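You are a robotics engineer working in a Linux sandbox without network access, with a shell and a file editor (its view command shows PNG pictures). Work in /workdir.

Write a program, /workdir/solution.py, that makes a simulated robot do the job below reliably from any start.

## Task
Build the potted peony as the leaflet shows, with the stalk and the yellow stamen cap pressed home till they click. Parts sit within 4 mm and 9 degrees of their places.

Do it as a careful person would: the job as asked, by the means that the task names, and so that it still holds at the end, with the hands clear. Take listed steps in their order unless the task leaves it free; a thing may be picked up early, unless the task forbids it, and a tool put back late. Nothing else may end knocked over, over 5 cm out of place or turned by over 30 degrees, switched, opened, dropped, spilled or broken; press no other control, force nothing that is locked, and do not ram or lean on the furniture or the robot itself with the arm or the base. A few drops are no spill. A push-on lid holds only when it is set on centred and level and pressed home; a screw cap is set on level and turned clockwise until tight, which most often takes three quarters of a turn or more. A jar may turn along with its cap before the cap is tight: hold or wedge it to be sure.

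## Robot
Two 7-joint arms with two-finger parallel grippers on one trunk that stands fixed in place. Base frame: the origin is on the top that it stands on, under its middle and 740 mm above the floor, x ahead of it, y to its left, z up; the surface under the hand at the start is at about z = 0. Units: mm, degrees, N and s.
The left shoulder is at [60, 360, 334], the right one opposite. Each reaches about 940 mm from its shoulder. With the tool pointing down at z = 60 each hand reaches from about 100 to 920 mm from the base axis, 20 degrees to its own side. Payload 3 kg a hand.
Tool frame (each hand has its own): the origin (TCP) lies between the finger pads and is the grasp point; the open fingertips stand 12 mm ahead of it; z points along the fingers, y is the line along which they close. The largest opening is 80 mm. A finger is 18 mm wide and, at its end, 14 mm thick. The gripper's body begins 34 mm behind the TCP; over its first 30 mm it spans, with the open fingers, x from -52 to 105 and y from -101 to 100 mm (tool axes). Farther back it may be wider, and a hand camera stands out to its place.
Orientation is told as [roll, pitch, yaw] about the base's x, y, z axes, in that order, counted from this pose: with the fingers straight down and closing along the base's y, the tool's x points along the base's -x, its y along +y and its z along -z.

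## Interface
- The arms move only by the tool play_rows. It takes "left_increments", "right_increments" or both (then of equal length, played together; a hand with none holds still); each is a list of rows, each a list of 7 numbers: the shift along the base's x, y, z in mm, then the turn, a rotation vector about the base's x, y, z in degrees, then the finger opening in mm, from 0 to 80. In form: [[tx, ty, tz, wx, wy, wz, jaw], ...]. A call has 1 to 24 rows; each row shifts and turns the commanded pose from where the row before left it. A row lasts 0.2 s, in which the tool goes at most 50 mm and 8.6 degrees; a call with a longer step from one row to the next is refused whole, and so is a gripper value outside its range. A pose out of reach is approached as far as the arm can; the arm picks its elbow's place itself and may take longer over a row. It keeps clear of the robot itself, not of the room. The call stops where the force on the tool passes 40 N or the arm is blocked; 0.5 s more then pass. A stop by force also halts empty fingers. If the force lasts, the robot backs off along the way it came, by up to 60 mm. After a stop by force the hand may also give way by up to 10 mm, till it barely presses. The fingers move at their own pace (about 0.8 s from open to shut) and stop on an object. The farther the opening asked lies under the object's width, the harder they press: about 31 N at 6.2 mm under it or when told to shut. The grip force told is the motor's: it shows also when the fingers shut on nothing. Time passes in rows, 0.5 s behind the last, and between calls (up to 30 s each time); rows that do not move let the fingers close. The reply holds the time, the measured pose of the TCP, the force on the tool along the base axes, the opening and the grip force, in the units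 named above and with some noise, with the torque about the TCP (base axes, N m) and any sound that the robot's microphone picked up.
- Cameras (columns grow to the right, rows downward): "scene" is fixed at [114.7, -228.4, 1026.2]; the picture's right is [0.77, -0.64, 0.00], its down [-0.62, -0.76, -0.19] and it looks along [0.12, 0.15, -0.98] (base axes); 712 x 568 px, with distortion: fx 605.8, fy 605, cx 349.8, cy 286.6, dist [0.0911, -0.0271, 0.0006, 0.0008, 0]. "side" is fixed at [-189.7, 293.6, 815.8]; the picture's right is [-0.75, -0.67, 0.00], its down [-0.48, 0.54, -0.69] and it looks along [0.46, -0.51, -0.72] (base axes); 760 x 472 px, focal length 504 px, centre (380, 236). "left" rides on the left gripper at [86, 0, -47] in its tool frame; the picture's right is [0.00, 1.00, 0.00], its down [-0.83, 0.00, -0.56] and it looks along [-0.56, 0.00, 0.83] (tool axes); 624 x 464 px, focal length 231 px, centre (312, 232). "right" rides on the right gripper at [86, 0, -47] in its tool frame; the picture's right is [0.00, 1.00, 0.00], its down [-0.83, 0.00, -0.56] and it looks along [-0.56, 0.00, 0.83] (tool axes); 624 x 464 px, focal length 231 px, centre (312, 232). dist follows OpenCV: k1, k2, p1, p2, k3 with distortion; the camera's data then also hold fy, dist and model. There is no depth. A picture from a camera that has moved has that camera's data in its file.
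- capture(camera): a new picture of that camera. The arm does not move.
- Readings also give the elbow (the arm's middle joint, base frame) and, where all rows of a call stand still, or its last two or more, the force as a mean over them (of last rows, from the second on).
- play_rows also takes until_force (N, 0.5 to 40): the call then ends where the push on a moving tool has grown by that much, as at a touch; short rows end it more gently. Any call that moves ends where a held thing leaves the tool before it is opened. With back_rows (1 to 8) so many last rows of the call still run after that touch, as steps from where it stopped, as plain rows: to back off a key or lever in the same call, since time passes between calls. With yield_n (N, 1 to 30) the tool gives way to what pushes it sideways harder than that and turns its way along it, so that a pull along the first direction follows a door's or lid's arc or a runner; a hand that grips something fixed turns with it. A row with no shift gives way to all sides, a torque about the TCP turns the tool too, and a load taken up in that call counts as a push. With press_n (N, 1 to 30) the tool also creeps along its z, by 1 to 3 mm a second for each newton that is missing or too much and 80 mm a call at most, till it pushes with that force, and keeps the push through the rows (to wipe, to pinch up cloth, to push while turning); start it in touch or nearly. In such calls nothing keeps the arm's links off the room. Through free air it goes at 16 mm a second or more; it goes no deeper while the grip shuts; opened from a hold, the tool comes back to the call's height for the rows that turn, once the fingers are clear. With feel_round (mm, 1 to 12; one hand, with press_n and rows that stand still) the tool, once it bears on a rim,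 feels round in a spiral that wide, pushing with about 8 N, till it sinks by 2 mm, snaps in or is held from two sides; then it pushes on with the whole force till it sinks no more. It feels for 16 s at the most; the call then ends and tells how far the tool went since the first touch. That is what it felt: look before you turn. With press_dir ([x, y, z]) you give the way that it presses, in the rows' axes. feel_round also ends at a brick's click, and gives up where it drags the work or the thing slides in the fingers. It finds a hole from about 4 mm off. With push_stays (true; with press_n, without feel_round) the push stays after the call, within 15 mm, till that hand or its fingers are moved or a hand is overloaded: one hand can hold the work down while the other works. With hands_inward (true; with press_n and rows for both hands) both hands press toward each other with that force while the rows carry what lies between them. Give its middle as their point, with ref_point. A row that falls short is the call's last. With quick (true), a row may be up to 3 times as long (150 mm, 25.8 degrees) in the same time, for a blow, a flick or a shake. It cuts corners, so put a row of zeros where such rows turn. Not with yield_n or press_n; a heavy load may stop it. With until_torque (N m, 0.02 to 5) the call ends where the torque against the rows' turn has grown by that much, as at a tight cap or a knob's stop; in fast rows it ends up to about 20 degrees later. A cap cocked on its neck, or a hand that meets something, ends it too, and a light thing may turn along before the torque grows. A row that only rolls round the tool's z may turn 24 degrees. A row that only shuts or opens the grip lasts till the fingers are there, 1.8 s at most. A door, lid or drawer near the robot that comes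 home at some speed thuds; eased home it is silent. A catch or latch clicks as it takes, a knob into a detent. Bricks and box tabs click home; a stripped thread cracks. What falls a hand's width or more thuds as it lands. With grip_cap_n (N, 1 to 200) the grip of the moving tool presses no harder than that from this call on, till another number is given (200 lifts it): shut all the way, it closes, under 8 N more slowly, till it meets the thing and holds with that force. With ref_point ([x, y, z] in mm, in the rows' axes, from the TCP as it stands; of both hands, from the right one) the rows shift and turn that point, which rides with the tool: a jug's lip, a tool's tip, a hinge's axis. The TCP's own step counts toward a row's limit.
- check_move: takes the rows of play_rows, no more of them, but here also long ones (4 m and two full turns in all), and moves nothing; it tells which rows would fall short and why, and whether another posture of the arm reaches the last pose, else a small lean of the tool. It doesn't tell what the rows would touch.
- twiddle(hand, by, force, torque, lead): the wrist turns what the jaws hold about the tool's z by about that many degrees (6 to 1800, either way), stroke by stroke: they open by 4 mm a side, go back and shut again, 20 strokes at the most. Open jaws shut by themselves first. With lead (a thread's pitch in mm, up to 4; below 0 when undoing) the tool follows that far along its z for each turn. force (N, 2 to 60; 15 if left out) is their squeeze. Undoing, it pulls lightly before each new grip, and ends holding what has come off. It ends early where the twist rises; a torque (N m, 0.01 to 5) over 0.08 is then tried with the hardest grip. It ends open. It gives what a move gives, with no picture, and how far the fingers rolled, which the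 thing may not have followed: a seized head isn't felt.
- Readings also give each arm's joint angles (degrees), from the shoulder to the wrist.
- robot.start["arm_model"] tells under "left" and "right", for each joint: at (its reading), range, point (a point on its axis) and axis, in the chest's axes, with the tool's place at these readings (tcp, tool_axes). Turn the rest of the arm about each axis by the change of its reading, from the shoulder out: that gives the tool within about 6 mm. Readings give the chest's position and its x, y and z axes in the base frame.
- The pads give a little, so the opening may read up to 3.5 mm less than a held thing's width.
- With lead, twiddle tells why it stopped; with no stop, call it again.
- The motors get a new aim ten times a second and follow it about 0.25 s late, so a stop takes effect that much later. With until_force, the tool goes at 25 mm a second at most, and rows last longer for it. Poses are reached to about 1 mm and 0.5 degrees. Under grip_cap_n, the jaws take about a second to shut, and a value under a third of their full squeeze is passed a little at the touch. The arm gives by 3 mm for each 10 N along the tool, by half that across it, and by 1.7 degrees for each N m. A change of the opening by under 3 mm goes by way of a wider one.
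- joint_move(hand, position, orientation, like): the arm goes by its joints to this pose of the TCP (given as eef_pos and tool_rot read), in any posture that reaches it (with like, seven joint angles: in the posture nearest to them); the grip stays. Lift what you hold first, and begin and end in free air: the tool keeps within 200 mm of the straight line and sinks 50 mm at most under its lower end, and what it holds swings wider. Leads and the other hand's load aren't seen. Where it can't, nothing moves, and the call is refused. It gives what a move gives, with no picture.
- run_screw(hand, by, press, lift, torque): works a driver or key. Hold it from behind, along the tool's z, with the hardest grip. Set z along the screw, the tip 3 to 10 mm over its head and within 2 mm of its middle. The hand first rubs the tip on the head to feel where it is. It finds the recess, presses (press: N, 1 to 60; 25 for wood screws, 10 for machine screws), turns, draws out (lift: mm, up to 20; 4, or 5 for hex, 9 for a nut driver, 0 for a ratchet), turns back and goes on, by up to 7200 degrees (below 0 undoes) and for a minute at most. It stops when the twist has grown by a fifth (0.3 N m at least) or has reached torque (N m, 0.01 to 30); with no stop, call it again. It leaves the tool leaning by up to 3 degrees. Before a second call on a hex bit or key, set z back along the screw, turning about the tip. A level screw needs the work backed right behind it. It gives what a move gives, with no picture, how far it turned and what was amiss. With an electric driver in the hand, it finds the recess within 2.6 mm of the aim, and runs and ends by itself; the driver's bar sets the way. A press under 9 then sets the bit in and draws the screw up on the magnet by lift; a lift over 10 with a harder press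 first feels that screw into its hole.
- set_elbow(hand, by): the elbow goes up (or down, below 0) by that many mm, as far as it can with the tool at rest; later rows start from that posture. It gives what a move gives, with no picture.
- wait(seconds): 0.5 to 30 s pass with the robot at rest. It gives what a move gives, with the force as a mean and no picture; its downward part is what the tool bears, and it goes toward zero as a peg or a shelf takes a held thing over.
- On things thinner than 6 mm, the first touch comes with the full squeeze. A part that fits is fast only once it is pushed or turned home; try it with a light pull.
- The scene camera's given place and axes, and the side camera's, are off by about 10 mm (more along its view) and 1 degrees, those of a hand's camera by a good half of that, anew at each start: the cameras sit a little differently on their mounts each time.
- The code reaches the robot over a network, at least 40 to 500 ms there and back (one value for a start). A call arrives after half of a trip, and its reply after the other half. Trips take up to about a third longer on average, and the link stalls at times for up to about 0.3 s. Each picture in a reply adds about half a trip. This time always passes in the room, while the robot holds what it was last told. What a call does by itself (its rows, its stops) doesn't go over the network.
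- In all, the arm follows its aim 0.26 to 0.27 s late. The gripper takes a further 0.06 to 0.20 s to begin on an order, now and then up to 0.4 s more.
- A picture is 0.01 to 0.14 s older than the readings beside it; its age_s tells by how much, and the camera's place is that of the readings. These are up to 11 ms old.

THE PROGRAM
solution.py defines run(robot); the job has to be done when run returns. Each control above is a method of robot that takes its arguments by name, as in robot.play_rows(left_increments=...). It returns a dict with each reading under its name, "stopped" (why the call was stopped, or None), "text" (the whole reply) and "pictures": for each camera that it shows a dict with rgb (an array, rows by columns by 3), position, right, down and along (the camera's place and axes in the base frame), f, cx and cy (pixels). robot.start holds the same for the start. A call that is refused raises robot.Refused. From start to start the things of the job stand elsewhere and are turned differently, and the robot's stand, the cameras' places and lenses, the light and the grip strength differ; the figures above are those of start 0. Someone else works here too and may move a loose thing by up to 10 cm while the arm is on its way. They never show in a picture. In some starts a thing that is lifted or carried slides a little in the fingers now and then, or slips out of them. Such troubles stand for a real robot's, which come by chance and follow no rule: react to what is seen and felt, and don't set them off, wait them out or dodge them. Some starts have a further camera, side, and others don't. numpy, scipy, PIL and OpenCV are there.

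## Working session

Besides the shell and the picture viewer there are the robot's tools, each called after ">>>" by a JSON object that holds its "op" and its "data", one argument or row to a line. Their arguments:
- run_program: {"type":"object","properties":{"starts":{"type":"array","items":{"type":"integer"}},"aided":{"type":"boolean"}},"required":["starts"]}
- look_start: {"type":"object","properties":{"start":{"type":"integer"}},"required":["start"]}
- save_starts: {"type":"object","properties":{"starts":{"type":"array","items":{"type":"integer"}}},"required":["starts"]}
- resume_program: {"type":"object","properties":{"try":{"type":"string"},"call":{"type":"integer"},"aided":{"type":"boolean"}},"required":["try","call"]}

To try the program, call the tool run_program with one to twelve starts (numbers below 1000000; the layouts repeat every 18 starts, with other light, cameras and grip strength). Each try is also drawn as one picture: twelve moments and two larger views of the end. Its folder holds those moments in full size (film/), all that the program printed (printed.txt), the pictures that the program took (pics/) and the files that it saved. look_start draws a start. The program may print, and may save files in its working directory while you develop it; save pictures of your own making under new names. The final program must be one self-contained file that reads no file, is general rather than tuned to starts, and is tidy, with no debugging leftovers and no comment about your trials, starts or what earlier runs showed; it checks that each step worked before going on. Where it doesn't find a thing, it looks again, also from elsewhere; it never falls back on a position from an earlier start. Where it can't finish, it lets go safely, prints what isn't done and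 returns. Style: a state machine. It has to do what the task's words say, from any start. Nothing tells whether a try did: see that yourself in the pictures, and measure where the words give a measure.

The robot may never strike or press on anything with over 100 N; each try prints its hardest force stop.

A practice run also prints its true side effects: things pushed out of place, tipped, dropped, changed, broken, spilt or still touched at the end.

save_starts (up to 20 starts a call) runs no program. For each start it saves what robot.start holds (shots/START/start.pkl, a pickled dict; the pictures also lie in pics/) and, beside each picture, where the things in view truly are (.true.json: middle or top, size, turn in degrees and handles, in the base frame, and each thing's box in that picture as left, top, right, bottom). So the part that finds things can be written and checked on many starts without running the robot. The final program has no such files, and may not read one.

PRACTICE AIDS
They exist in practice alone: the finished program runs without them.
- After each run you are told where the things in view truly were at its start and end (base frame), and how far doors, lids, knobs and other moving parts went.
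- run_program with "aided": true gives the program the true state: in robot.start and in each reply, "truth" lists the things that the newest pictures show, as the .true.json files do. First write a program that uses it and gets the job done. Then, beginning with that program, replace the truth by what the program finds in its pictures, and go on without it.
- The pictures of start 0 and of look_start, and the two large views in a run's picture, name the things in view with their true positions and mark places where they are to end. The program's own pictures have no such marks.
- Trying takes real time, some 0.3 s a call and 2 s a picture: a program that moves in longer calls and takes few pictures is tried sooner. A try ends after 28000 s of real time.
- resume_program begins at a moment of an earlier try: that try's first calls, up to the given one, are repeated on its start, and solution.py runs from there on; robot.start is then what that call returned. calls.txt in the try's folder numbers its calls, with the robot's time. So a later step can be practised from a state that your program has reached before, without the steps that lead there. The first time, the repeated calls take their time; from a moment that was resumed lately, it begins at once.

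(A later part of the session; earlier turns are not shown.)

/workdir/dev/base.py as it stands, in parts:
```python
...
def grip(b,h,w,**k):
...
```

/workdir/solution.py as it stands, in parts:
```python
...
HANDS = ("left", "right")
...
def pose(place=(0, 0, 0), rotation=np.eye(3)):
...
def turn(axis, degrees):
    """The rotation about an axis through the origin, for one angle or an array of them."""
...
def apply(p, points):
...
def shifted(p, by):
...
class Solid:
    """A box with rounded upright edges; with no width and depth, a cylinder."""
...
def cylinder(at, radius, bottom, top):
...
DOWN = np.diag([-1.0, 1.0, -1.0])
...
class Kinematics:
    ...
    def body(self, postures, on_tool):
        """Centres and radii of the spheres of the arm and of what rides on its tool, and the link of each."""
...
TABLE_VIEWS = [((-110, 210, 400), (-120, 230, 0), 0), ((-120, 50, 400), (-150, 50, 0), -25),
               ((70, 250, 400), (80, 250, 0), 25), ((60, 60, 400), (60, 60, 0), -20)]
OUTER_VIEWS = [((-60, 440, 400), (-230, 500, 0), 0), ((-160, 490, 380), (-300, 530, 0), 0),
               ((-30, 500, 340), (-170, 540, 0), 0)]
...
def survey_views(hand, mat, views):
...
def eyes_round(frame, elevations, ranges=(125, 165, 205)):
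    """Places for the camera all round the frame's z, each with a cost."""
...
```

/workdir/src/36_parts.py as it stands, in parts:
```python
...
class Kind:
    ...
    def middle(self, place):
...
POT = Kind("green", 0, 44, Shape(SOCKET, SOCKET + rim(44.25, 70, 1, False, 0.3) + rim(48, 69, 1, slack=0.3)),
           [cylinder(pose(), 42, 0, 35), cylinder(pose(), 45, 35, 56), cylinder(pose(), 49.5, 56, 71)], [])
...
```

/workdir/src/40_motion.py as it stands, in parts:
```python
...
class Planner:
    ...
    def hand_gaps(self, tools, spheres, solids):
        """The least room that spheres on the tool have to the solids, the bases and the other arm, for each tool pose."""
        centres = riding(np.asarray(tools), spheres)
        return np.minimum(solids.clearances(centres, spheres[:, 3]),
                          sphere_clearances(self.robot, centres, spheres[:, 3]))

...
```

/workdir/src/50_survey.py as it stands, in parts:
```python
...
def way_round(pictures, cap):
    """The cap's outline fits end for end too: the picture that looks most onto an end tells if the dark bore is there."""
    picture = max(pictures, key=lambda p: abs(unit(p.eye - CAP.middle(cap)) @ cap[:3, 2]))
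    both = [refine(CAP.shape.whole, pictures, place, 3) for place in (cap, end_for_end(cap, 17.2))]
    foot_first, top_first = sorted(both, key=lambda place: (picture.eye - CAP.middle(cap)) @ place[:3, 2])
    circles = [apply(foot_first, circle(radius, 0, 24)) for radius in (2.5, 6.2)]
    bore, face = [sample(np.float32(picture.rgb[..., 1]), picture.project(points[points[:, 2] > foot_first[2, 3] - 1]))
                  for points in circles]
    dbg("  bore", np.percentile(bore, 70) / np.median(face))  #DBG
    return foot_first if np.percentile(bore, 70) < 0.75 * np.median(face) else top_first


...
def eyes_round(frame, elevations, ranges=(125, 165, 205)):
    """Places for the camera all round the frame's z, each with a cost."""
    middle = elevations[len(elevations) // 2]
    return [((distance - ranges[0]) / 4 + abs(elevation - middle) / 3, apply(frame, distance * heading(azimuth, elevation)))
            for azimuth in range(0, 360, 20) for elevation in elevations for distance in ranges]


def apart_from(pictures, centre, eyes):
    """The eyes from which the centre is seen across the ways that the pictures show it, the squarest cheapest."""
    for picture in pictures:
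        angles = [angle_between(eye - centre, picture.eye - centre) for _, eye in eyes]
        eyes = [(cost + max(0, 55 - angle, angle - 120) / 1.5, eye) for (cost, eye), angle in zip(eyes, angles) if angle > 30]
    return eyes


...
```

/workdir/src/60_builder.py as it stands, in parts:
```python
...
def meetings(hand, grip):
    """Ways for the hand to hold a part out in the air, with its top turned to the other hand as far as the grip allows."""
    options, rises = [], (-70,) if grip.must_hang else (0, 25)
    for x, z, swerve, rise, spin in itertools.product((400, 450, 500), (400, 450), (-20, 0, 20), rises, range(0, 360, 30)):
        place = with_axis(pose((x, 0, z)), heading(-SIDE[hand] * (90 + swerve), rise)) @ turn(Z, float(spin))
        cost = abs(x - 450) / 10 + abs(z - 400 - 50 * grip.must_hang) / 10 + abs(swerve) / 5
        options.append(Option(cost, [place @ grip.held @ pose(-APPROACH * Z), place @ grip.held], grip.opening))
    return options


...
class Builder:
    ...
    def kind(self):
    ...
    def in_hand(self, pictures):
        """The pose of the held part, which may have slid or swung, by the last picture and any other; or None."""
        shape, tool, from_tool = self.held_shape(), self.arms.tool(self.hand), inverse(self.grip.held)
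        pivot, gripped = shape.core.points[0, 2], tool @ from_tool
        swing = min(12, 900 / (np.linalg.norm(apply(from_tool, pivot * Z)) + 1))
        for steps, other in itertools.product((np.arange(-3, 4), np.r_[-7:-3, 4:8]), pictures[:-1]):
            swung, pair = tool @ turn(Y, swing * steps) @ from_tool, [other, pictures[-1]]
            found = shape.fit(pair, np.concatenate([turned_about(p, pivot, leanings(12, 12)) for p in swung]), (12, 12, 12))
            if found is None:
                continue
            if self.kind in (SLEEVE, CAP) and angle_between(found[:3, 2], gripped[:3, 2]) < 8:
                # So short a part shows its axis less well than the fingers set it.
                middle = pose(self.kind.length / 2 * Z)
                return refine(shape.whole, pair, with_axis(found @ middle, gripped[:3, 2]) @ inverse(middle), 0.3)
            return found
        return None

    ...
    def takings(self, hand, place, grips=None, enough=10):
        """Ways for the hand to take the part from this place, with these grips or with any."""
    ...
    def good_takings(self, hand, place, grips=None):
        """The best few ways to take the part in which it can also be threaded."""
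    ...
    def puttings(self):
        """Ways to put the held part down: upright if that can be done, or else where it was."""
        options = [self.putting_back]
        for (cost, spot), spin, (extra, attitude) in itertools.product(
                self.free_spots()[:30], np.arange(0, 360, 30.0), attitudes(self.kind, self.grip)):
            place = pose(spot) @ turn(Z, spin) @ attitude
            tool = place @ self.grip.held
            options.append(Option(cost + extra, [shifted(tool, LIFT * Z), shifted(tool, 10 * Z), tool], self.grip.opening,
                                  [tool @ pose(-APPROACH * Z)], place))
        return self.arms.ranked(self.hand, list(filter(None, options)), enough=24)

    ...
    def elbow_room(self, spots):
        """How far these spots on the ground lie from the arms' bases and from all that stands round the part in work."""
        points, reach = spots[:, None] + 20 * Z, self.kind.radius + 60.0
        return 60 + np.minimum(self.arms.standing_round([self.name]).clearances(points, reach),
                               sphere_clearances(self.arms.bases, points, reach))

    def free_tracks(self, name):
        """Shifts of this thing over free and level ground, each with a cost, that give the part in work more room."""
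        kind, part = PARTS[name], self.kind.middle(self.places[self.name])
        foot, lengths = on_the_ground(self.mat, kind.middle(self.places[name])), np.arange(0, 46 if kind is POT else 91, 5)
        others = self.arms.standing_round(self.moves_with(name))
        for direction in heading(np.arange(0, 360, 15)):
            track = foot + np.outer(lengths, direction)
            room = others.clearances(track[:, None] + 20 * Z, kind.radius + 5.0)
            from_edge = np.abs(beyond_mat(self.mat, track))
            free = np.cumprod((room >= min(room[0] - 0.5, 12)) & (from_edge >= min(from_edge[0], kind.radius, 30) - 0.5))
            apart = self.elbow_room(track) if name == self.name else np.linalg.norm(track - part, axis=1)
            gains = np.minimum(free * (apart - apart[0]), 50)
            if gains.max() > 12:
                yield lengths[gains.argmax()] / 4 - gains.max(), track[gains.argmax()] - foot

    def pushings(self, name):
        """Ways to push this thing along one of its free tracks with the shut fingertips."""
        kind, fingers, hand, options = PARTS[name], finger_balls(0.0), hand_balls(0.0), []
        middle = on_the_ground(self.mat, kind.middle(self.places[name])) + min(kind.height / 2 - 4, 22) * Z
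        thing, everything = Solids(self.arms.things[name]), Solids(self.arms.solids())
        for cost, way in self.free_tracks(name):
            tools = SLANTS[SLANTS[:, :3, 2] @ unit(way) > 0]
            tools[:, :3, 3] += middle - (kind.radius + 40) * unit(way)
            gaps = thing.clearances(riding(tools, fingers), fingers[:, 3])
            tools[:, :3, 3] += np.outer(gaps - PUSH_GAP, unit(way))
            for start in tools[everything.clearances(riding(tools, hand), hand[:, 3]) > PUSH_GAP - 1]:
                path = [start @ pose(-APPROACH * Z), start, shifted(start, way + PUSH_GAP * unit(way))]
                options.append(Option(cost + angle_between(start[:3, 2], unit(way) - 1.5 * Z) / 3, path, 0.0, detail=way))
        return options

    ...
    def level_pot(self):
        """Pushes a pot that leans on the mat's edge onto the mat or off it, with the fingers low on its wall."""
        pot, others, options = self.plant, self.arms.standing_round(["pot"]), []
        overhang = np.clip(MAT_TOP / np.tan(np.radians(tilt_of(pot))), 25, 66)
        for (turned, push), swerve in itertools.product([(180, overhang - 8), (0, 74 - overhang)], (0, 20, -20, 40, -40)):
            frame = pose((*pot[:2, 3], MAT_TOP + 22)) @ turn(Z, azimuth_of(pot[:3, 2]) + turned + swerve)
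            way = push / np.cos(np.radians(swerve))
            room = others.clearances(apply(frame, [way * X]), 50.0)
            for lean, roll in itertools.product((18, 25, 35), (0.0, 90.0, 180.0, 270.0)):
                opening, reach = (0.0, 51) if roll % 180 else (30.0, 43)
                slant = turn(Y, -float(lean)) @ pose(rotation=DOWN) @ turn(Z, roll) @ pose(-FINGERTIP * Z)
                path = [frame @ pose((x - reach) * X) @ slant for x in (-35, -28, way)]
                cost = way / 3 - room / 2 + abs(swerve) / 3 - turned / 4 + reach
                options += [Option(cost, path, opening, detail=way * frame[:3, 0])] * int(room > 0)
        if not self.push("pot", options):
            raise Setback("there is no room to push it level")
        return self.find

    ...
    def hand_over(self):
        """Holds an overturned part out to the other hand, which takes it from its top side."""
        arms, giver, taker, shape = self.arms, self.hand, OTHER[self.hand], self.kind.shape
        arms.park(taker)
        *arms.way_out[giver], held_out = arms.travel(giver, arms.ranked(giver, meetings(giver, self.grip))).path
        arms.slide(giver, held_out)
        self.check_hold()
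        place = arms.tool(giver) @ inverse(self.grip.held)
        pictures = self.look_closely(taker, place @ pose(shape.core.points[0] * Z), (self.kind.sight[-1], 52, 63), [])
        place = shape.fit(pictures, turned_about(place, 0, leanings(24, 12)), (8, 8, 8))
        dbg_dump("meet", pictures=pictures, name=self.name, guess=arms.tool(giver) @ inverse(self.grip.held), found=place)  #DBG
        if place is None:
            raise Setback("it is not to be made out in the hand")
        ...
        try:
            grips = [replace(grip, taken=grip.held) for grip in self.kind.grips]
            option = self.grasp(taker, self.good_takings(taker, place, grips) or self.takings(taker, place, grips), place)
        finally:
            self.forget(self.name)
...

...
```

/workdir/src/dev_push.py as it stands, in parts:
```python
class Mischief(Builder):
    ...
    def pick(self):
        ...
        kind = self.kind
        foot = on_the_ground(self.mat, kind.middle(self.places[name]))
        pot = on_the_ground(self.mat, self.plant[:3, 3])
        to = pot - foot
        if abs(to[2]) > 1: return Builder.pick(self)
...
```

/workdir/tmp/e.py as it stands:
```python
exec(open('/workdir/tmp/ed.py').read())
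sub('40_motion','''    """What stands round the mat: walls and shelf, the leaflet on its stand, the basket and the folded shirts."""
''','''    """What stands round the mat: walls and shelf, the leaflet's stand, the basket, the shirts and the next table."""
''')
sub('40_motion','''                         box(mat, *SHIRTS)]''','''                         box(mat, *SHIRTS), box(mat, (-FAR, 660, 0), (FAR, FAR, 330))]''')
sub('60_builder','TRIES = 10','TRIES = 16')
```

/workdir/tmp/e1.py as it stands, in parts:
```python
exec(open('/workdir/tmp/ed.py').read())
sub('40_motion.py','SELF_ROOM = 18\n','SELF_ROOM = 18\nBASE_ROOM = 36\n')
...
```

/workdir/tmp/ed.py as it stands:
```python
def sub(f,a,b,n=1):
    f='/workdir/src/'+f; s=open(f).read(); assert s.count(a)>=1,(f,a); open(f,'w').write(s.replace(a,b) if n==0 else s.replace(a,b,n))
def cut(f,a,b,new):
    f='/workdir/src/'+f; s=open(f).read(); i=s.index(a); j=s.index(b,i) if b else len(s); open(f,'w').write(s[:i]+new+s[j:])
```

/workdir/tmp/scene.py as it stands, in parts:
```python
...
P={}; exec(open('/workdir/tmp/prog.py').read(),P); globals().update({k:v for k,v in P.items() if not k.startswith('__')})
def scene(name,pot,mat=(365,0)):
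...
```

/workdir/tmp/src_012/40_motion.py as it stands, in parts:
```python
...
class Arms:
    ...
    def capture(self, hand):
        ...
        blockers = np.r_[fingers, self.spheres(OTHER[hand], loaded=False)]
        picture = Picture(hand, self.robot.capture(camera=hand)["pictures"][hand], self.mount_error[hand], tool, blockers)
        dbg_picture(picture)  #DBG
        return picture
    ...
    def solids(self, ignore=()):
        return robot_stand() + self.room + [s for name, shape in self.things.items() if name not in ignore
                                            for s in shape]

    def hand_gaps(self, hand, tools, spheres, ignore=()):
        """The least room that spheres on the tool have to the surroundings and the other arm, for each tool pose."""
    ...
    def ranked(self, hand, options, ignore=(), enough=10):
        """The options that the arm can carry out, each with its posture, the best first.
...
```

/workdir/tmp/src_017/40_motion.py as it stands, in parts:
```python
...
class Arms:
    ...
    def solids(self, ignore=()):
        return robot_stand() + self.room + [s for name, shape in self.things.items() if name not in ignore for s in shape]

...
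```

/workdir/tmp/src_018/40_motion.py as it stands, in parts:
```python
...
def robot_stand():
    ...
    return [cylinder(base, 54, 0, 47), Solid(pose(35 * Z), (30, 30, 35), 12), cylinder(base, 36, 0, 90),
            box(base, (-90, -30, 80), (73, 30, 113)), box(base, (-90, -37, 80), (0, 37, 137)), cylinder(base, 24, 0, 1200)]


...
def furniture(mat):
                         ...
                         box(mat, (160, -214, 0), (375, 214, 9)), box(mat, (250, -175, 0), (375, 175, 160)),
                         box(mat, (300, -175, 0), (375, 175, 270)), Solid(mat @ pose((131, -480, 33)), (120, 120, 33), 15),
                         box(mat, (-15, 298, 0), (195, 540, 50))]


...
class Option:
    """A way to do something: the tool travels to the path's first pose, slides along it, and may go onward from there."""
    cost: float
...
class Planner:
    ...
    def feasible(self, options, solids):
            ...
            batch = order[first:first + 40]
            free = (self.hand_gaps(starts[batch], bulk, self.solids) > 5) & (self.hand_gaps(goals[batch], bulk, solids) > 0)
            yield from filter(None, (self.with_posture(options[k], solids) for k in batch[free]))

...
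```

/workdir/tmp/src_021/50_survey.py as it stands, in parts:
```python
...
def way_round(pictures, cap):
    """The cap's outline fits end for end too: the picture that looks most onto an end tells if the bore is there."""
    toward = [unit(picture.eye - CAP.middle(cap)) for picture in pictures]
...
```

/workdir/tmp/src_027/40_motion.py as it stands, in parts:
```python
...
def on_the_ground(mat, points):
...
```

```bash
cd /workdir && sed -i "s/'40_motion'/'40_motion.py'/; s/'60_builder'/'60_builder.py'/" tmp/e.py && python3 tmp/e.py && python3 build.py lib && cat > tmp/t_outer.py <<'E'
exec(open('/workdir/tmp/scene.py').read())
P['dbg']=lambda *a:None
for mat in (315,-50),(365,-100),(310,-100),(365,100),(315,0):
  b=scene('calyx',(265,-97,8),mat)
  out=[]
  for h in HANDS:
    for o in survey_views(h,b.mat,OUTER_VIEWS+TABLE_VIEWS):
        r=b.arms.ranked(h,o)
        out.append('%s:%s'%(h[0],'%d/%.0f'%(len(r),r[0].cost) if r else '-'))
  print(mat,*out)
E
export OMP_NUM_THREADS=1; python3 tmp/t_outer.py 2>&1 | tail -8
python3 build.py final; wc solution.py; grep -n "dbg\|_state\|DBG" solution.py; echo "-- long"; awk 'length>120{print FILENAME": "FNR": "length}' src/[0-9]*.py | head -60
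python3 - <<'E'
import ast,re,collections
s=open('/workdir/solution.py').read(); t=ast.parse(s)
words=collections.Counter(re.findall(r'[A-Za-z_]\w*',s))
for n in ast.walk(t):
    names=[]
    if isinstance(n,(ast.FunctionDef,ast.ClassDef)): names=[n.name]
    elif isinstance(n,ast.Name) and isinstance(n.ctx,ast.Store): names=[n.id]
    elif isinstance(n,ast.Attribute) and isinstance(n.ctx,ast.Store): names=[n.attr]
    elif isinstance(n,ast.alias): names=[n.asname or n.name]
    elif isinstance(n,ast.arg): names=[n.arg]
    for m in names:
        if words[m]<2: print('unused',m,n.lineno)
E
grep -n "#" solution.py | grep -v "# -----"
```

```text
(315, -50) l:10/3 l:10/16 l:10/5 l:10/5 l:10/10 l:10/6 l:10/12 r:10/5 r:9/10 r:10/12 r:10/4 r:10/7 r:10/6 r:10/10
(365, -100) l:10/6 l:10/5 l:10/9 l:10/7 l:10/11 l:10/13 l:10/14 r:10/7 r:10/6 r:10/14 r:10/3 r:10/6 r:10/9 r:10/10
(310, -100) l:10/4 l:10/18 l:10/4 l:10/6 l:10/12 l:10/7 l:10/13 r:10/6 r:10/7 r:10/14 r:10/9 r:10/6 r:10/5 r:10/12
(365, 100) l:10/9 l:10/7 l:10/8 l:10/3 l:10/7 l:10/10 l:10/10 r:10/4 r:10/5 r:10/13 r:10/6 r:10/13 r:10/11 r:10/14
(315, 0) l:10/4 l:10/14 l:10/7 l:10/4 l:10/9 l:10/5 l:10/11 r:10/5 r:8/14 r:10/12 r:10/4 r:10/9 r:10/7 r:10/10
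  2329  14176 117546 solution.py
-- long
src/36_parts.py: 73: 125
src/36_parts.py: 89: 123
src/36_parts.py: 99: 121
src/36_parts.py: 130: 122
src/36_parts.py: 157: 122
src/36_parts.py: 190: 121
src/40_motion.py: 13: 123
src/40_motion.py: 30: 123
src/40_motion.py: 88: 122
src/40_motion.py: 111: 122
src/40_motion.py: 181: 124
src/40_motion.py: 314: 122
src/40_motion.py: 321: 122
src/40_motion.py: 363: 122
src/50_survey.py: 152: 122
src/50_survey.py: 171: 124
src/50_survey.py: 179: 126
src/60_builder.py: 33: 123
src/60_builder.py: 35: 123
src/60_builder.py: 205: 124
src/60_builder.py: 328: 122
src/60_builder.py: 336: 121
src/60_builder.py: 344: 123
src/60_builder.py: 350: 121
src/60_builder.py: 368: 122
src/60_builder.py: 387: 134
src/60_builder.py: 427: 140
src/60_builder.py: 498: 122
src/60_builder.py: 566: 128
src/60_builder.py: 573: 122
src/60_builder.py: 617: 127
src/60_builder.py: 690: 124
src/60_builder.py: 695: 131
unused __add__ 489
854:# In the leaflet's order.
1147:    # readings
1190:    # planning
1218:    # motion
1328:            # A part that has swung between the fingers bears on the ground: the hand gives way.
1408:# Eye and target for the left hand in the mat's frame, and the camera's roll; the right hand's are mirrored.
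1423:# Chroma less that of the mat, which takes out the cast of the camera and the light.
1648:    # what is known
1697:                # The shirts come last, since their printed flowers have the colours of parts.
1727:    # looking
1772:                # So short a part shows its axis less well than the fingers set it.
1778:    # ways to take and to put
1995:    # states
```

```bash
cd /workdir && sed -n 1,40p src/10_geometry.py; cat src/36_parts.py
```

```text
"""Builds the potted peony of the leaflet.

Lengths are in mm and angles in degrees; a pose is a 4 x 4 matrix in the base frame. The pose of a part has its
origin in the middle of the part's foot and its z along the part's bore, upward in the finished plant.
"""
import itertools
from dataclasses import dataclass, replace
from functools import cached_property

import cv2
import numpy as np
from scipy.interpolate import CubicSpline
from scipy.optimize import least_squares
from scipy.spatial.distance import cdist
from scipy.spatial.transform import Rotation

X, Y, Z = np.eye(3)
FAR = 3000
PLENTY = 45
HANDS = ("left", "right")
OTHER = {"left": "right", "right": "left"}
SIDE = {"left": 1, "right": -1}


class Setback(Exception):
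    """A step did not work; the state machine decides how to go on."""


class Refusal(Setback):
    """A move was not made, for want of a free way or because the robot would not make it."""


# ---------------------------------------------------------------------------------------------------- geometry

def unit(v):
    return np.asarray(v, float) / np.linalg.norm(v, axis=-1, keepdims=True)


def angle_between(a, b):
    return np.degrees(np.arccos(np.clip(np.sum(unit(a) * unit(b), -1), -1, 1)))
# ---------------------------------------------------------------------------------------------------- the parts

@dataclass
class Grip:
    """How the fingers take a part: the tool's pose in the part's frame before and after they shut."""
    cost: float
    taken: np.ndarray
    held: np.ndarray
    opening: float
    width: float
    shallow: bool = False
    must_hang: bool = False

    def standing(self, lean):
        """The part's pose with its foot on the ground, leaning so far that the hand, on the side of +x, rises."""
        return pose(lean / 7 * Z) @ turn(Y, -float(lean)) @ turn(Z, -azimuth_of(-self.held[:3, 2]))

    @property
    def by_the_foot(self):
        return self.held[2, 2] > 0.5

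    def fits(self, opening):
        return abs(opening - self.width) < 3.5 + 0.15 * self.width


@dataclass(eq=False)
class Kind:
    """A sort of part. Its length is that of its hub; its sight, the elevations from which the hub shows."""
    colour: str
    length: float
    radius: float
    shape: Shape
    bulk: list
    grips: list
    sight: tuple = (15, 25, 35)
    rolls: bool = False
    underside: Shape = None
    foot_grips: list = ()

    @property
    def height(self):
        return max(s.at[2, 3] + s.half[2] for s in self.bulk)

    def solids(self, place, slop=0.0):
        return [Solid(place @ s.at, (s.half[0], s.half[1], s.half[2] + slop), s.radius + slop) for s in self.bulk]

    def middle(self, place):
        return apply(place, self.length / 2 * Z)

    def footprint(self, points):
        """How far points lie outside of the part, as seen from above; a long one lies along x."""
        if self is STALK:
            return np.hypot(np.maximum(np.abs(points[..., 0]) - self.length / 2, 0), points[..., 1]) - self.radius
        if not self.shape.folds:
            return np.hypot(points[..., 0], points[..., 1]) - self.radius
        margin = self.shape.whole.points[len(self.shape.core.points):, :2].reshape(self.shape.folds, -1, 2)
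        blades = [cv2.convexHull(np.r_[blade, [[0, 0]]].astype(np.float32)) for blade in margin]
        return np.reshape([-max(cv2.pointPolygonTest(blade, point, True) for blade in blades)
                           for point in points[..., :2].reshape(-1, 2).tolist()], points.shape[:-1])

    def spheres(self):
        """Spheres that cover the part."""
        if self.radius < 10:
            return balls(4 * Z, (self.length - 4) * Z, int(self.length / 14) + 1, self.radius + 4)
        size = min(self.height / 2 + 1, 18)
        levels = np.linspace(self.height - size + 3, size, int(self.height / size / 1.5) or 1)
        centres = np.concatenate([np.r_[circle(self.radius + 5 - size, z, 12), [z * Z]] for z in levels])
        return np.c_[centres, np.full(len(centres), size)]


def side_grips(place, roll, spins, opening, width, leans=(0, 12, 21, 28, 35, 44, 51, 56)):
    """The fingers shut on two sides; the tool may lean about the line along which they shut."""
    tools = [(abs(lean) / 1.5, turn(Z, float(spin)) @ pose(place, DOWN) @ turn(Z, float(roll + flip)) @ turn(Y, float(lean)))
             for spin in spins for flip in (0, 180) for lean in {*leans, *np.negative(leans)}]
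    return [Grip(cost, tool, tool, opening, width) for cost, tool in tools]


def awkward(grips):
    return [replace(grip, cost=grip.cost + 40) for grip in grips]


def from_below(grips, length=0.0):
    """The same grips on the other end of a part of this length."""
    other_end = end_for_end(pose(), length)
    return [replace(grip, taken=other_end @ grip.taken, held=other_end @ grip.held) for grip in grips]


def foot_grips(radius, depth):
    """The fingertips on the hub of an overturned part; if that hardly stands out, they hold only while they point down."""
    grips = side_grips((FINGERTIP - depth) * Z, 0, ALL_ROUND, 2 * radius + 8, 2 * radius, (0,))
    return [replace(grip, shallow=True, must_hang=depth < 3) for grip in from_below(grips)]


def rim_grips(place, lean, settled):
    """One finger in the bowl and one outside; the ring swings round till its petals lie flat between them."""
    grips = []
    for spin, roll, sideways in itertools.product(np.arange(0, 360, 15.0), (90.0, -90.0), (0.0, -28.0, 28.0)):
        fingers = pose(rotation=DOWN) @ turn(Z, roll) @ turn(Y, sideways)
        tools = [turn(Z, spin) @ pose(place) @ turn(Y, angle) @ fingers for angle in (lean - abs(sideways) / 7, settled)]
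        grips.append(Grip(2 * abs(sideways), *tools, 28, 11))
    return grips


def lying_grips(kind, place):
    """Grips on a part that lies on its side: slanting from its top end, or on its two ends."""
    upward = turn(Z, azimuth_of(place[2, :3]))
    ends = [pose()] + [end_for_end(pose(), kind.length)] * (kind is SLEEVE)
    grips = []
    for slant, flip, inset, end in itertools.product((43, 47, 55, 61, 66, 78, 90), (0.0, 180.0), (2, 5, 8), ends):
        corner = pose((1 - kind.radius, 0, kind.length - inset)) @ turn(Y, float(slant)) @ pose(rotation=DOWN)
        tool = corner @ pose((-9 * (slant < 90), 0, -FINGERTIP)) @ turn(Z, flip)
        grips.append(Grip(abs(slant - 47) / 3 + 2 * abs(inset - 4), upward @ end @ tool, tool, 2 * kind.radius + 14,
                          2 * kind.radius))
    flat = on_its_side(kind, kind.radius * Z, 0) @ turn(Z, 180.0)
    for grip in awkward(side_grips((0, 0, 17.5), 90, [0], kind.length + 18, kind.length)) * (kind is not STALK):
        grips.append(replace(grip, taken=upward @ inverse(flat) @ grip.taken, held=inverse(flat) @ grip.held))
    return grips


def grips_at(kind, place):
    return kind.foot_grips if overturned(place) else lying_grips(kind, place) if lies(place) else kind.grips


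def attitudes(kind, grip):
    """The poses, each with a cost, in which the grip can set the part down with the hand clear of the ground."""
    standing = [(lean, grip.standing(lean)) for lean in (0, 8, 15)] * (kind is not STALK)
    lying = [(60 + 3 * drop, on_its_side(kind, (kind.radius + drop) * Z, 0) @ turn(Z, 180.0) @ grip.standing(0))
             for drop in (0, 10)] * kind.rolls
    hand = moved_balls(grip.held, hand_balls(grip.opening))
    return [(cost, place) for cost, place in standing + lying if (apply(place, hand[:, :3])[:, 2] - hand[:, 3]).min() > 1]


def hub(radius, top, wall_from):
    return rim(radius, top - 0.4, 1) + rim(BORE, top - 0.3, 1, False) + wall(radius, wall_from, top)


def underside(radius, far_edges, folds=0):
    core = rim(radius, 0.4, -1) + rim(BORE, 0.3, -1, False)
    return Shape(core, core + far_edges, folds)


def spray(margin, grip_at, width):
    reach, half_width = margin[-1][0], max(point[1] for point in margin)
    blades = [Solid(turn(Z, 120.0 * k) @ pose((0.6 * reach, 0, 13)), (0.4 * reach - half_width, 0, 8), half_width + 1)
              for k in range(3)]
    core, edges = hub(7.2, 16, 5), leaves(margin, 3)
    return Kind("green", 16, reach, Shape(core, core + edges, 3), blades + [cylinder(pose(), 9, 0, 16)],
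                side_grips((grip_at, 0, 20), 0, (0, 120, 240), width + 20, width), (20, 30, 40),
                underside=underside(7.2, edges, 3), foot_grips=foot_grips(7.2, 4))


def petal_ring(colour, inner, outer, grips, sight):
    """A bowl of two layers of petals, each given by the radius and the height of its rim."""
    core = hub(7.4, 16, 7)
    bulk = [cylinder(pose(), 0.65 * outer[0], 0, 12), cylinder(pose(), outer[0] + 1.5, 12, inner[1] + 1)]
    return Kind(colour, 16, outer[0], Shape(core, core + rim(*inner, 1, slack=0.8) + rim(*outer, 1, slack=0.8)),
                bulk, grips, sight, underside=underside(7.4, rim(*outer, -1, slack=0.8)), foot_grips=foot_grips(7.4, 1.5))


def plain(outline):
    return Shape(outline, outline)


def stalk_tip(top, bare):
    """The stalk's upper end at this height, with so much of it bare."""
    return rim(3.9, top - 1.8, 1) + rim(2.5, top, 1, False) + wall(3.85, top - bare, top - 1)


BORE = 4.65
ALL_ROUND = range(0, 180, 15)
SOCKET_MOUTH, SOCKET_FLOOR, COLLAR_TOP = 65, 36, 56.5
SOCKET = rim(6, SOCKET_MOUTH, 1, False) + rim(9.2, 64.4, 1)
FOOT, TIP = rim(3.9, 1.5, -1) + wall(3.85, 1, 30), stalk_tip(210, 25)
SHAFT = wall(3.85, 30, 50) + rim(7.2, 55, 1, slack=0.5) + wall(3.85, 62, 150)
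STALK_FOOT = Shape(FOOT, FOOT + SHAFT)

POT = Kind("green", 0, 44, Shape(SOCKET, SOCKET + rim(44.25, 70, 1, False, 0.3) + rim(48, 69, 1, slack=0.3)),
           [cylinder(pose(), 42, 0, 35), cylinder(pose(), 45, 35, 56), cylinder(pose(), 49.5, 56, 71)], [])
STALK = Kind("green", 210, 4, Shape(TIP, TIP + wall(3.85, 150, 185) + SHAFT), [cylinder(pose(), 4, 0, 210)],
             side_grips((0, 0, 200), 0, ALL_ROUND, 30, 7.5, (0, 15)), (20, 30, 40), True)
SLEEVE = Kind("green", 25, 7, plain(tube(7, BORE, 0.2, 24.7)), [cylinder(pose(), 7, 0, 25)],
              side_grips((0, 0, 20.5), 0, ALL_ROUND, 32, 13.5), rolls=True)
CAP_BODY = rim(7.8, 17, 1) + wall(7.8, 0, 17) + rim(7.7, 0.2, -1)
CAP_GRIPS = (side_grips((0, 0, 23), 0, ALL_ROUND, 32, 15, (0, 12, 21))
             + side_grips((0, 0, 20), 0, ALL_ROUND, 32, 15, (28, 35, 44, 51, 56)))
CAP = Kind("yellow", 20, 8, Shape(CAP_BODY, CAP_BODY + rim(7.8, 8.7, 0, slack=0.5) + rim(4.5, 0, -1, False)),
           [cylinder(pose(), 8, 0, 20)], CAP_GRIPS, rolls=True, foot_grips=from_below(CAP_GRIPS, 20))
LARGE_SPRAY = spray([(7, 1.8, 5.7), (19.9, 9.8, 11.3), (32.8, 15.9, 16.1), (45.7, 16.9, 19.1), (58.6, 11.7, 19.7),
                     (71.5, 0, 18.1)], 42, 34)
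SMALL_SPRAY = spray([(7, 1.6, 4.8), (16, 7.4, 10.7), (25, 11.7, 15.4), (34, 12.3, 18.4), (43, 8.6, 19.1), (52, 0, 17.6)],
                    31, 25)
SEPAL = [(8, 1.6, 7), (11.7, 4.3, 9.7), (15.5, 5.7, 11.7), (19.2, 5.5, 12.9), (22.9, 3.9, 13), (26.6, 0, 11.9)]
CALYX = Kind("green", 14, 26.6, Shape(hub(8.3, 14.3, 2), hub(8.3, 14.3, 2) + leaves(SEPAL, 5), 5),
             [cylinder(pose(), 27, 0, 15)], side_grips((3, 0, 17.5), 90, range(0, 360, 72), 66, 45)
             + awkward(side_grips((23, 0, 17.5), 0, range(0, 360, 72), 26, 11)), (20, 30, 40),
             underside=underside(8.3, leaves(SEPAL, 5), 5), foot_grips=foot_grips(8.3, 5.5))
LARGE_RING = petal_ring("pale", (47.5, 31.5), (52.5, 26.3), rim_grips((45, 0, 30), 31, 48), (27, 33, 39))
MEDIUM_RING = petal_ring("pink", (37.75, 31), (42.75, 25.2), rim_grips((36, 0, 30.5), 26, 43), (36, 40, 45))
SMALL_RING = petal_ring("pink", (25, 25.8), (27.75, 21.5), side_grips((0, 0, 24), 0, ALL_ROUND, 72, 53.5), (36, 42, 48))

# In the leaflet's order.
PARTS = {"pot": POT, "stalk": STALK, "large leaf spray": LARGE_SPRAY, "lower sleeve": SLEEVE,
         "small leaf spray": SMALL_SPRAY, "upper sleeve": SLEEVE, "calyx": CALYX, "large petal ring": LARGE_RING,
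         "medium petal ring": MEDIUM_RING, "small petal ring": SMALL_RING, "stamen cap": CAP}
TIP_HEIGHT = SOCKET_FLOOR + STALK.length


def seat_height(name):
    """How high over the pot's bottom the part's foot belongs."""
    if name == "stalk":
        return SOCKET_FLOOR
    below = list(PARTS)[2:list(PARTS).index(name)]
    return SOCKET_FLOOR + COLLAR_TOP + sum(PARTS[other].length for other in below)


def guide_for(name):
    """What the part is lined up with: the pot's socket, or the bare end of the stalk."""
    return POT.shape if name == "stalk" else plain(stalk_tip(TIP_HEIGHT, min(TIP_HEIGHT - seat_height(name), 35)))
```

```bash
cd /workdir && cp solution.py tmp/before_wrap.py && cat > tmp/e.py <<'E'
exec(open('/workdir/tmp/ed.py').read())
f='36_parts.py'
sub(f,'''    tools = [(abs(lean) / 1.5, turn(Z, float(spin)) @ pose(place, DOWN) @ turn(Z, float(roll + flip)) @ turn(Y, float(lean)))
''','''    tools = [(abs(lean) / 1.5,
              turn(Z, float(spin)) @ pose(place, DOWN) @ turn(Z, float(roll + flip)) @ turn(Y, float(lean)))
''')
sub(f,'The fingertips on the hub of an overturned part; if that hardly stands out, they hold only while they point down.','The fingertips on the hub of an overturned part; on a very low hub they hold only while they point down.')
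sub(f,'''@ fingers for angle in (lean - abs(sideways) / 7, settled)]''','''@ fingers
                 for angle in (lean - abs(sideways) / 7, settled)]''')
sub(f,'''in standing + lying if (apply''','''in standing + lying
            if (apply''')
sub(f,'''slack=0.8)), foot_grips=foot_grips(7.4, 1.5))''','''slack=0.8)),
                foot_grips=foot_grips(7.4, 1.5))''')
sub(f,'''(43, 8.6, 19.1), (52, 0, 17.6)],
                    31, 25)''','''(43, 8.6, 19.1),
                     (52, 0, 17.6)], 31, 25)''')
f='40_motion.py'
sub(f,'''(0, 37, 137)), cylinder(base, 24, 0, 1200)]''','''(0, 37, 137)),
            cylinder(base, 24, 0, 1200)]''')
sub(f,'''(375, 175, 270)), Solid(mat @ pose((131, -480, 33)), (120, 120, 33), 15),
''','''(375, 175, 270)),
                         Solid(mat @ pose((131, -480, 33)), (120, 120, 33), 15),
''')
sub(f,"A way to do something: the tool travels to the path's first pose, slides along it, and may go onward from there.","A way to do something: the tool travels to the path's first pose, slides along it, and may go onward.")
sub(f,"The least room that spheres on the tool have to the solids, the bases and the other arm, for each tool pose.","The least room that spheres on the tool have to the solids, the bases and the other arm, for each pose.")
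sub(f,'''            free = (self.hand_gaps(starts[batch], bulk, self.solids) > 5) & (self.hand_gaps(goals[batch], bulk, solids) > 0)
''','''            free = ((self.hand_gaps(starts[batch], bulk, self.solids) > 5)
                    & (self.hand_gaps(goals[batch], bulk, solids) > 0))
''')
sub(f,'''["pictures"][hand], self.mount_error[hand], tool, blockers)''','''["pictures"][hand],
                          self.mount_error[hand], tool, blockers)''')
sub(f,'''[s for name, shape in self.things.items() if name not in ignore for s in shape]''','''[s for name, shape in self.things.items()
                                            if name not in ignore for s in shape]''')
f='50_survey.py'
sub(f,"The cap's outline fits end for end too: the picture that looks most onto an end tells if the dark bore is there.","The cap's outline fits end for end too: the picture that looks most onto an end tells if the bore is there.")
sub(f,'''abs(elevation - middle) / 3, apply(frame''','''abs(elevation - middle) / 3,
             apply(frame''')
sub(f,'''/ 1.5, eye) for (cost, eye), angle''','''/ 1.5, eye)
                for (cost, eye), angle''')
f='60_builder.py'
sub(f,'''itertools.product((400, 450, 500), (400, 450), (-20, 0, 20), rises, range(0, 360, 30)):''','''itertools.product(
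            (400, 450, 500), (400, 450), (-20, 0, 20), rises, range(0, 360, 30)):''')
sub(f,"Ways for the hand to hold a part out in the air, with its top turned to the other hand as far as the grip allows.","Ways to hold a part out in the air, with its top turned to the other hand as far as the grip allows.")
sub(f,'''for p in swung]), (12, 12, 12))''','''for p in swung]),
                              (12, 12, 12))''')
sub(f,'''shifted(tool, 10 * Z), tool], self.grip.opening,
                                  [tool''','''shifted(tool, 10 * Z), tool],
                                  self.grip.opening, [tool''')
sub(f,"How far these spots on the ground lie from the arms' bases and from all that stands round the part in work.","How far these spots on the ground lie from the arms' bases and from all that stands round the part.")
sub(f,'''        foot, lengths = on_the_ground(self.mat, kind.middle(self.places[name])), np.arange(0, 46 if kind is POT else 91, 5)
''','''        foot = on_the_ground(self.mat, kind.middle(self.places[name]))
        lengths = np.arange(0, 46 if kind is POT else 91, 5)
''')
sub(f,'''(room >= min(room[0] - 0.5, 12)) & (from_edge''','''(room >= min(room[0] - 0.5, 12))
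                              & (from_edge''')
sub(f,'''1.5 * Z) / 3, path, 0.0, detail=way))''','''1.5 * Z) / 3,
                                      path, 0.0, detail=way))''')
sub(f,'''(0, 74 - overhang)], (0, 20, -20, 40, -40)):''','''(0, 74 - overhang)],
                                                        (0, 20, -20, 40, -40)):''')
sub(f,'''self.good_takings(taker, place, grips) or self.takings(taker, place, grips), place)''','''self.good_takings(taker, place, grips) or self.takings(taker, place, grips),
                                place)''')
E
python3 tmp/e.py && python3 build.py lib && python3 build.py final && awk 'length>120{print FNR": "length": "$0}' solution.py; python3 - <<'E'
import ast,difflib
def norm(f):
    t=ast.parse(open(f).read())
    for n in ast.walk(t):
        if isinstance(n,(ast.FunctionDef,ast.ClassDef)) and ast.get_docstring(n): n.body[0].value.value=''
    return ast.unparse(t).splitlines()
print('\n'.join(difflib.unified_diff(norm('/workdir/tmp/before_wrap.py'),norm('/workdir/solution.py'),n=0,lineterm='')))
E
export OMP_NUM_THREADS=1; (timeout 500 python3 tmp/fake2.py q 0 4 2>&1 | tail -4 | cut -c1-200) & (timeout 500 python3 tmp/fake2.py q 12 15 2>&1 | tail -4| cut -c1-200); wait
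```

```text
1244: 122:         """Where the robot balks at a tightly folded posture, asks for more room between hand and shoulder than it has."""
2191: 127:         eyes, steep_eyes = [[(cost + 80 * (1 - share), eye) for cost, eye in eyes_round(pose(centre), np.add(kind.sight, rise))
2261: 124:         pictures = self.look_closely(next(self.hands_from(OTHER[self.hand])), seat @ core, kind.sight, [self.name, "stalk"])
--- 
+++ 
@@ -1637 +1637,2 @@
-        foot, lengths = (on_the_ground(self.mat, kind.middle(self.places[name])), np.arange(0, 46 if kind is POT else 91, 5))
+        foot = on_the_ground(self.mat, kind.middle(self.places[name]))
+        lengths = np.arange(0, 46 if kind is POT else 91, 5)
   moved early stamen cap [211. -41.] -> [479.  -5.] lies
   moved  stamen cap [479.  -5.] -> [320. 200.] 
    The peony is built. ['finish'] s121
   calls 575 cpu 26 noroute 0 depths [29, 35, 13, 35, 13, 35, 35, 25, 18, 7] lean [24, 0, 0, 0, 11, 0, 0, 31, 26, 12, 24, 0]
   calls 644 cpu 49 noroute 8 depths [29, 35, 13, 35, 13, 35, 35, 25, 18, 7] lean [12, 0, 0, 0, 0, 24, 0, 31, 26, 12, 0, 43, 0]
== start 4 pot [314.  43.]
    The peony is built. ['finish'] s113
   calls 594 cpu 34 noroute 4 depths [29, 35, 13, 35, 13, 35, 18, 25, 18, 7] lean [0, 0, 21, 11, 0, 0, 31, 26, 0, 12]
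```

```bash
cd /workdir && cat > tmp/e.py <<'E'
exec(open('/workdir/tmp/ed.py').read())
sub('40_motion.py',"asks for more room between hand and shoulder than it has.","asks for more room between hand and shoulder.")
f='60_builder.py'
sub(f,'''(1 - share), eye) for cost, eye in eyes_round(''','''(1 - share), eye)
                             for cost, eye in eyes_round(''')
sub(f,'''seat @ core, kind.sight, [self.name, "stalk"])''','''seat @ core, kind.sight,
                                     [self.name, "stalk"])''')
E
python3 tmp/e.py && python3 build.py lib && python3 build.py final && awk 'length>120' solution.py | wc -l; rm -rf tmp/src_040; cp -r src tmp/src_040; cp solution.py tmp/solution_040.py; md5sum solution.py; df -h /workdir | tail -1
```

```text
0
b6a65a4b96f96fcb7d856e0f389673e6  solution.py
/dev/vda        252G  3.9G   78G   5% /
```

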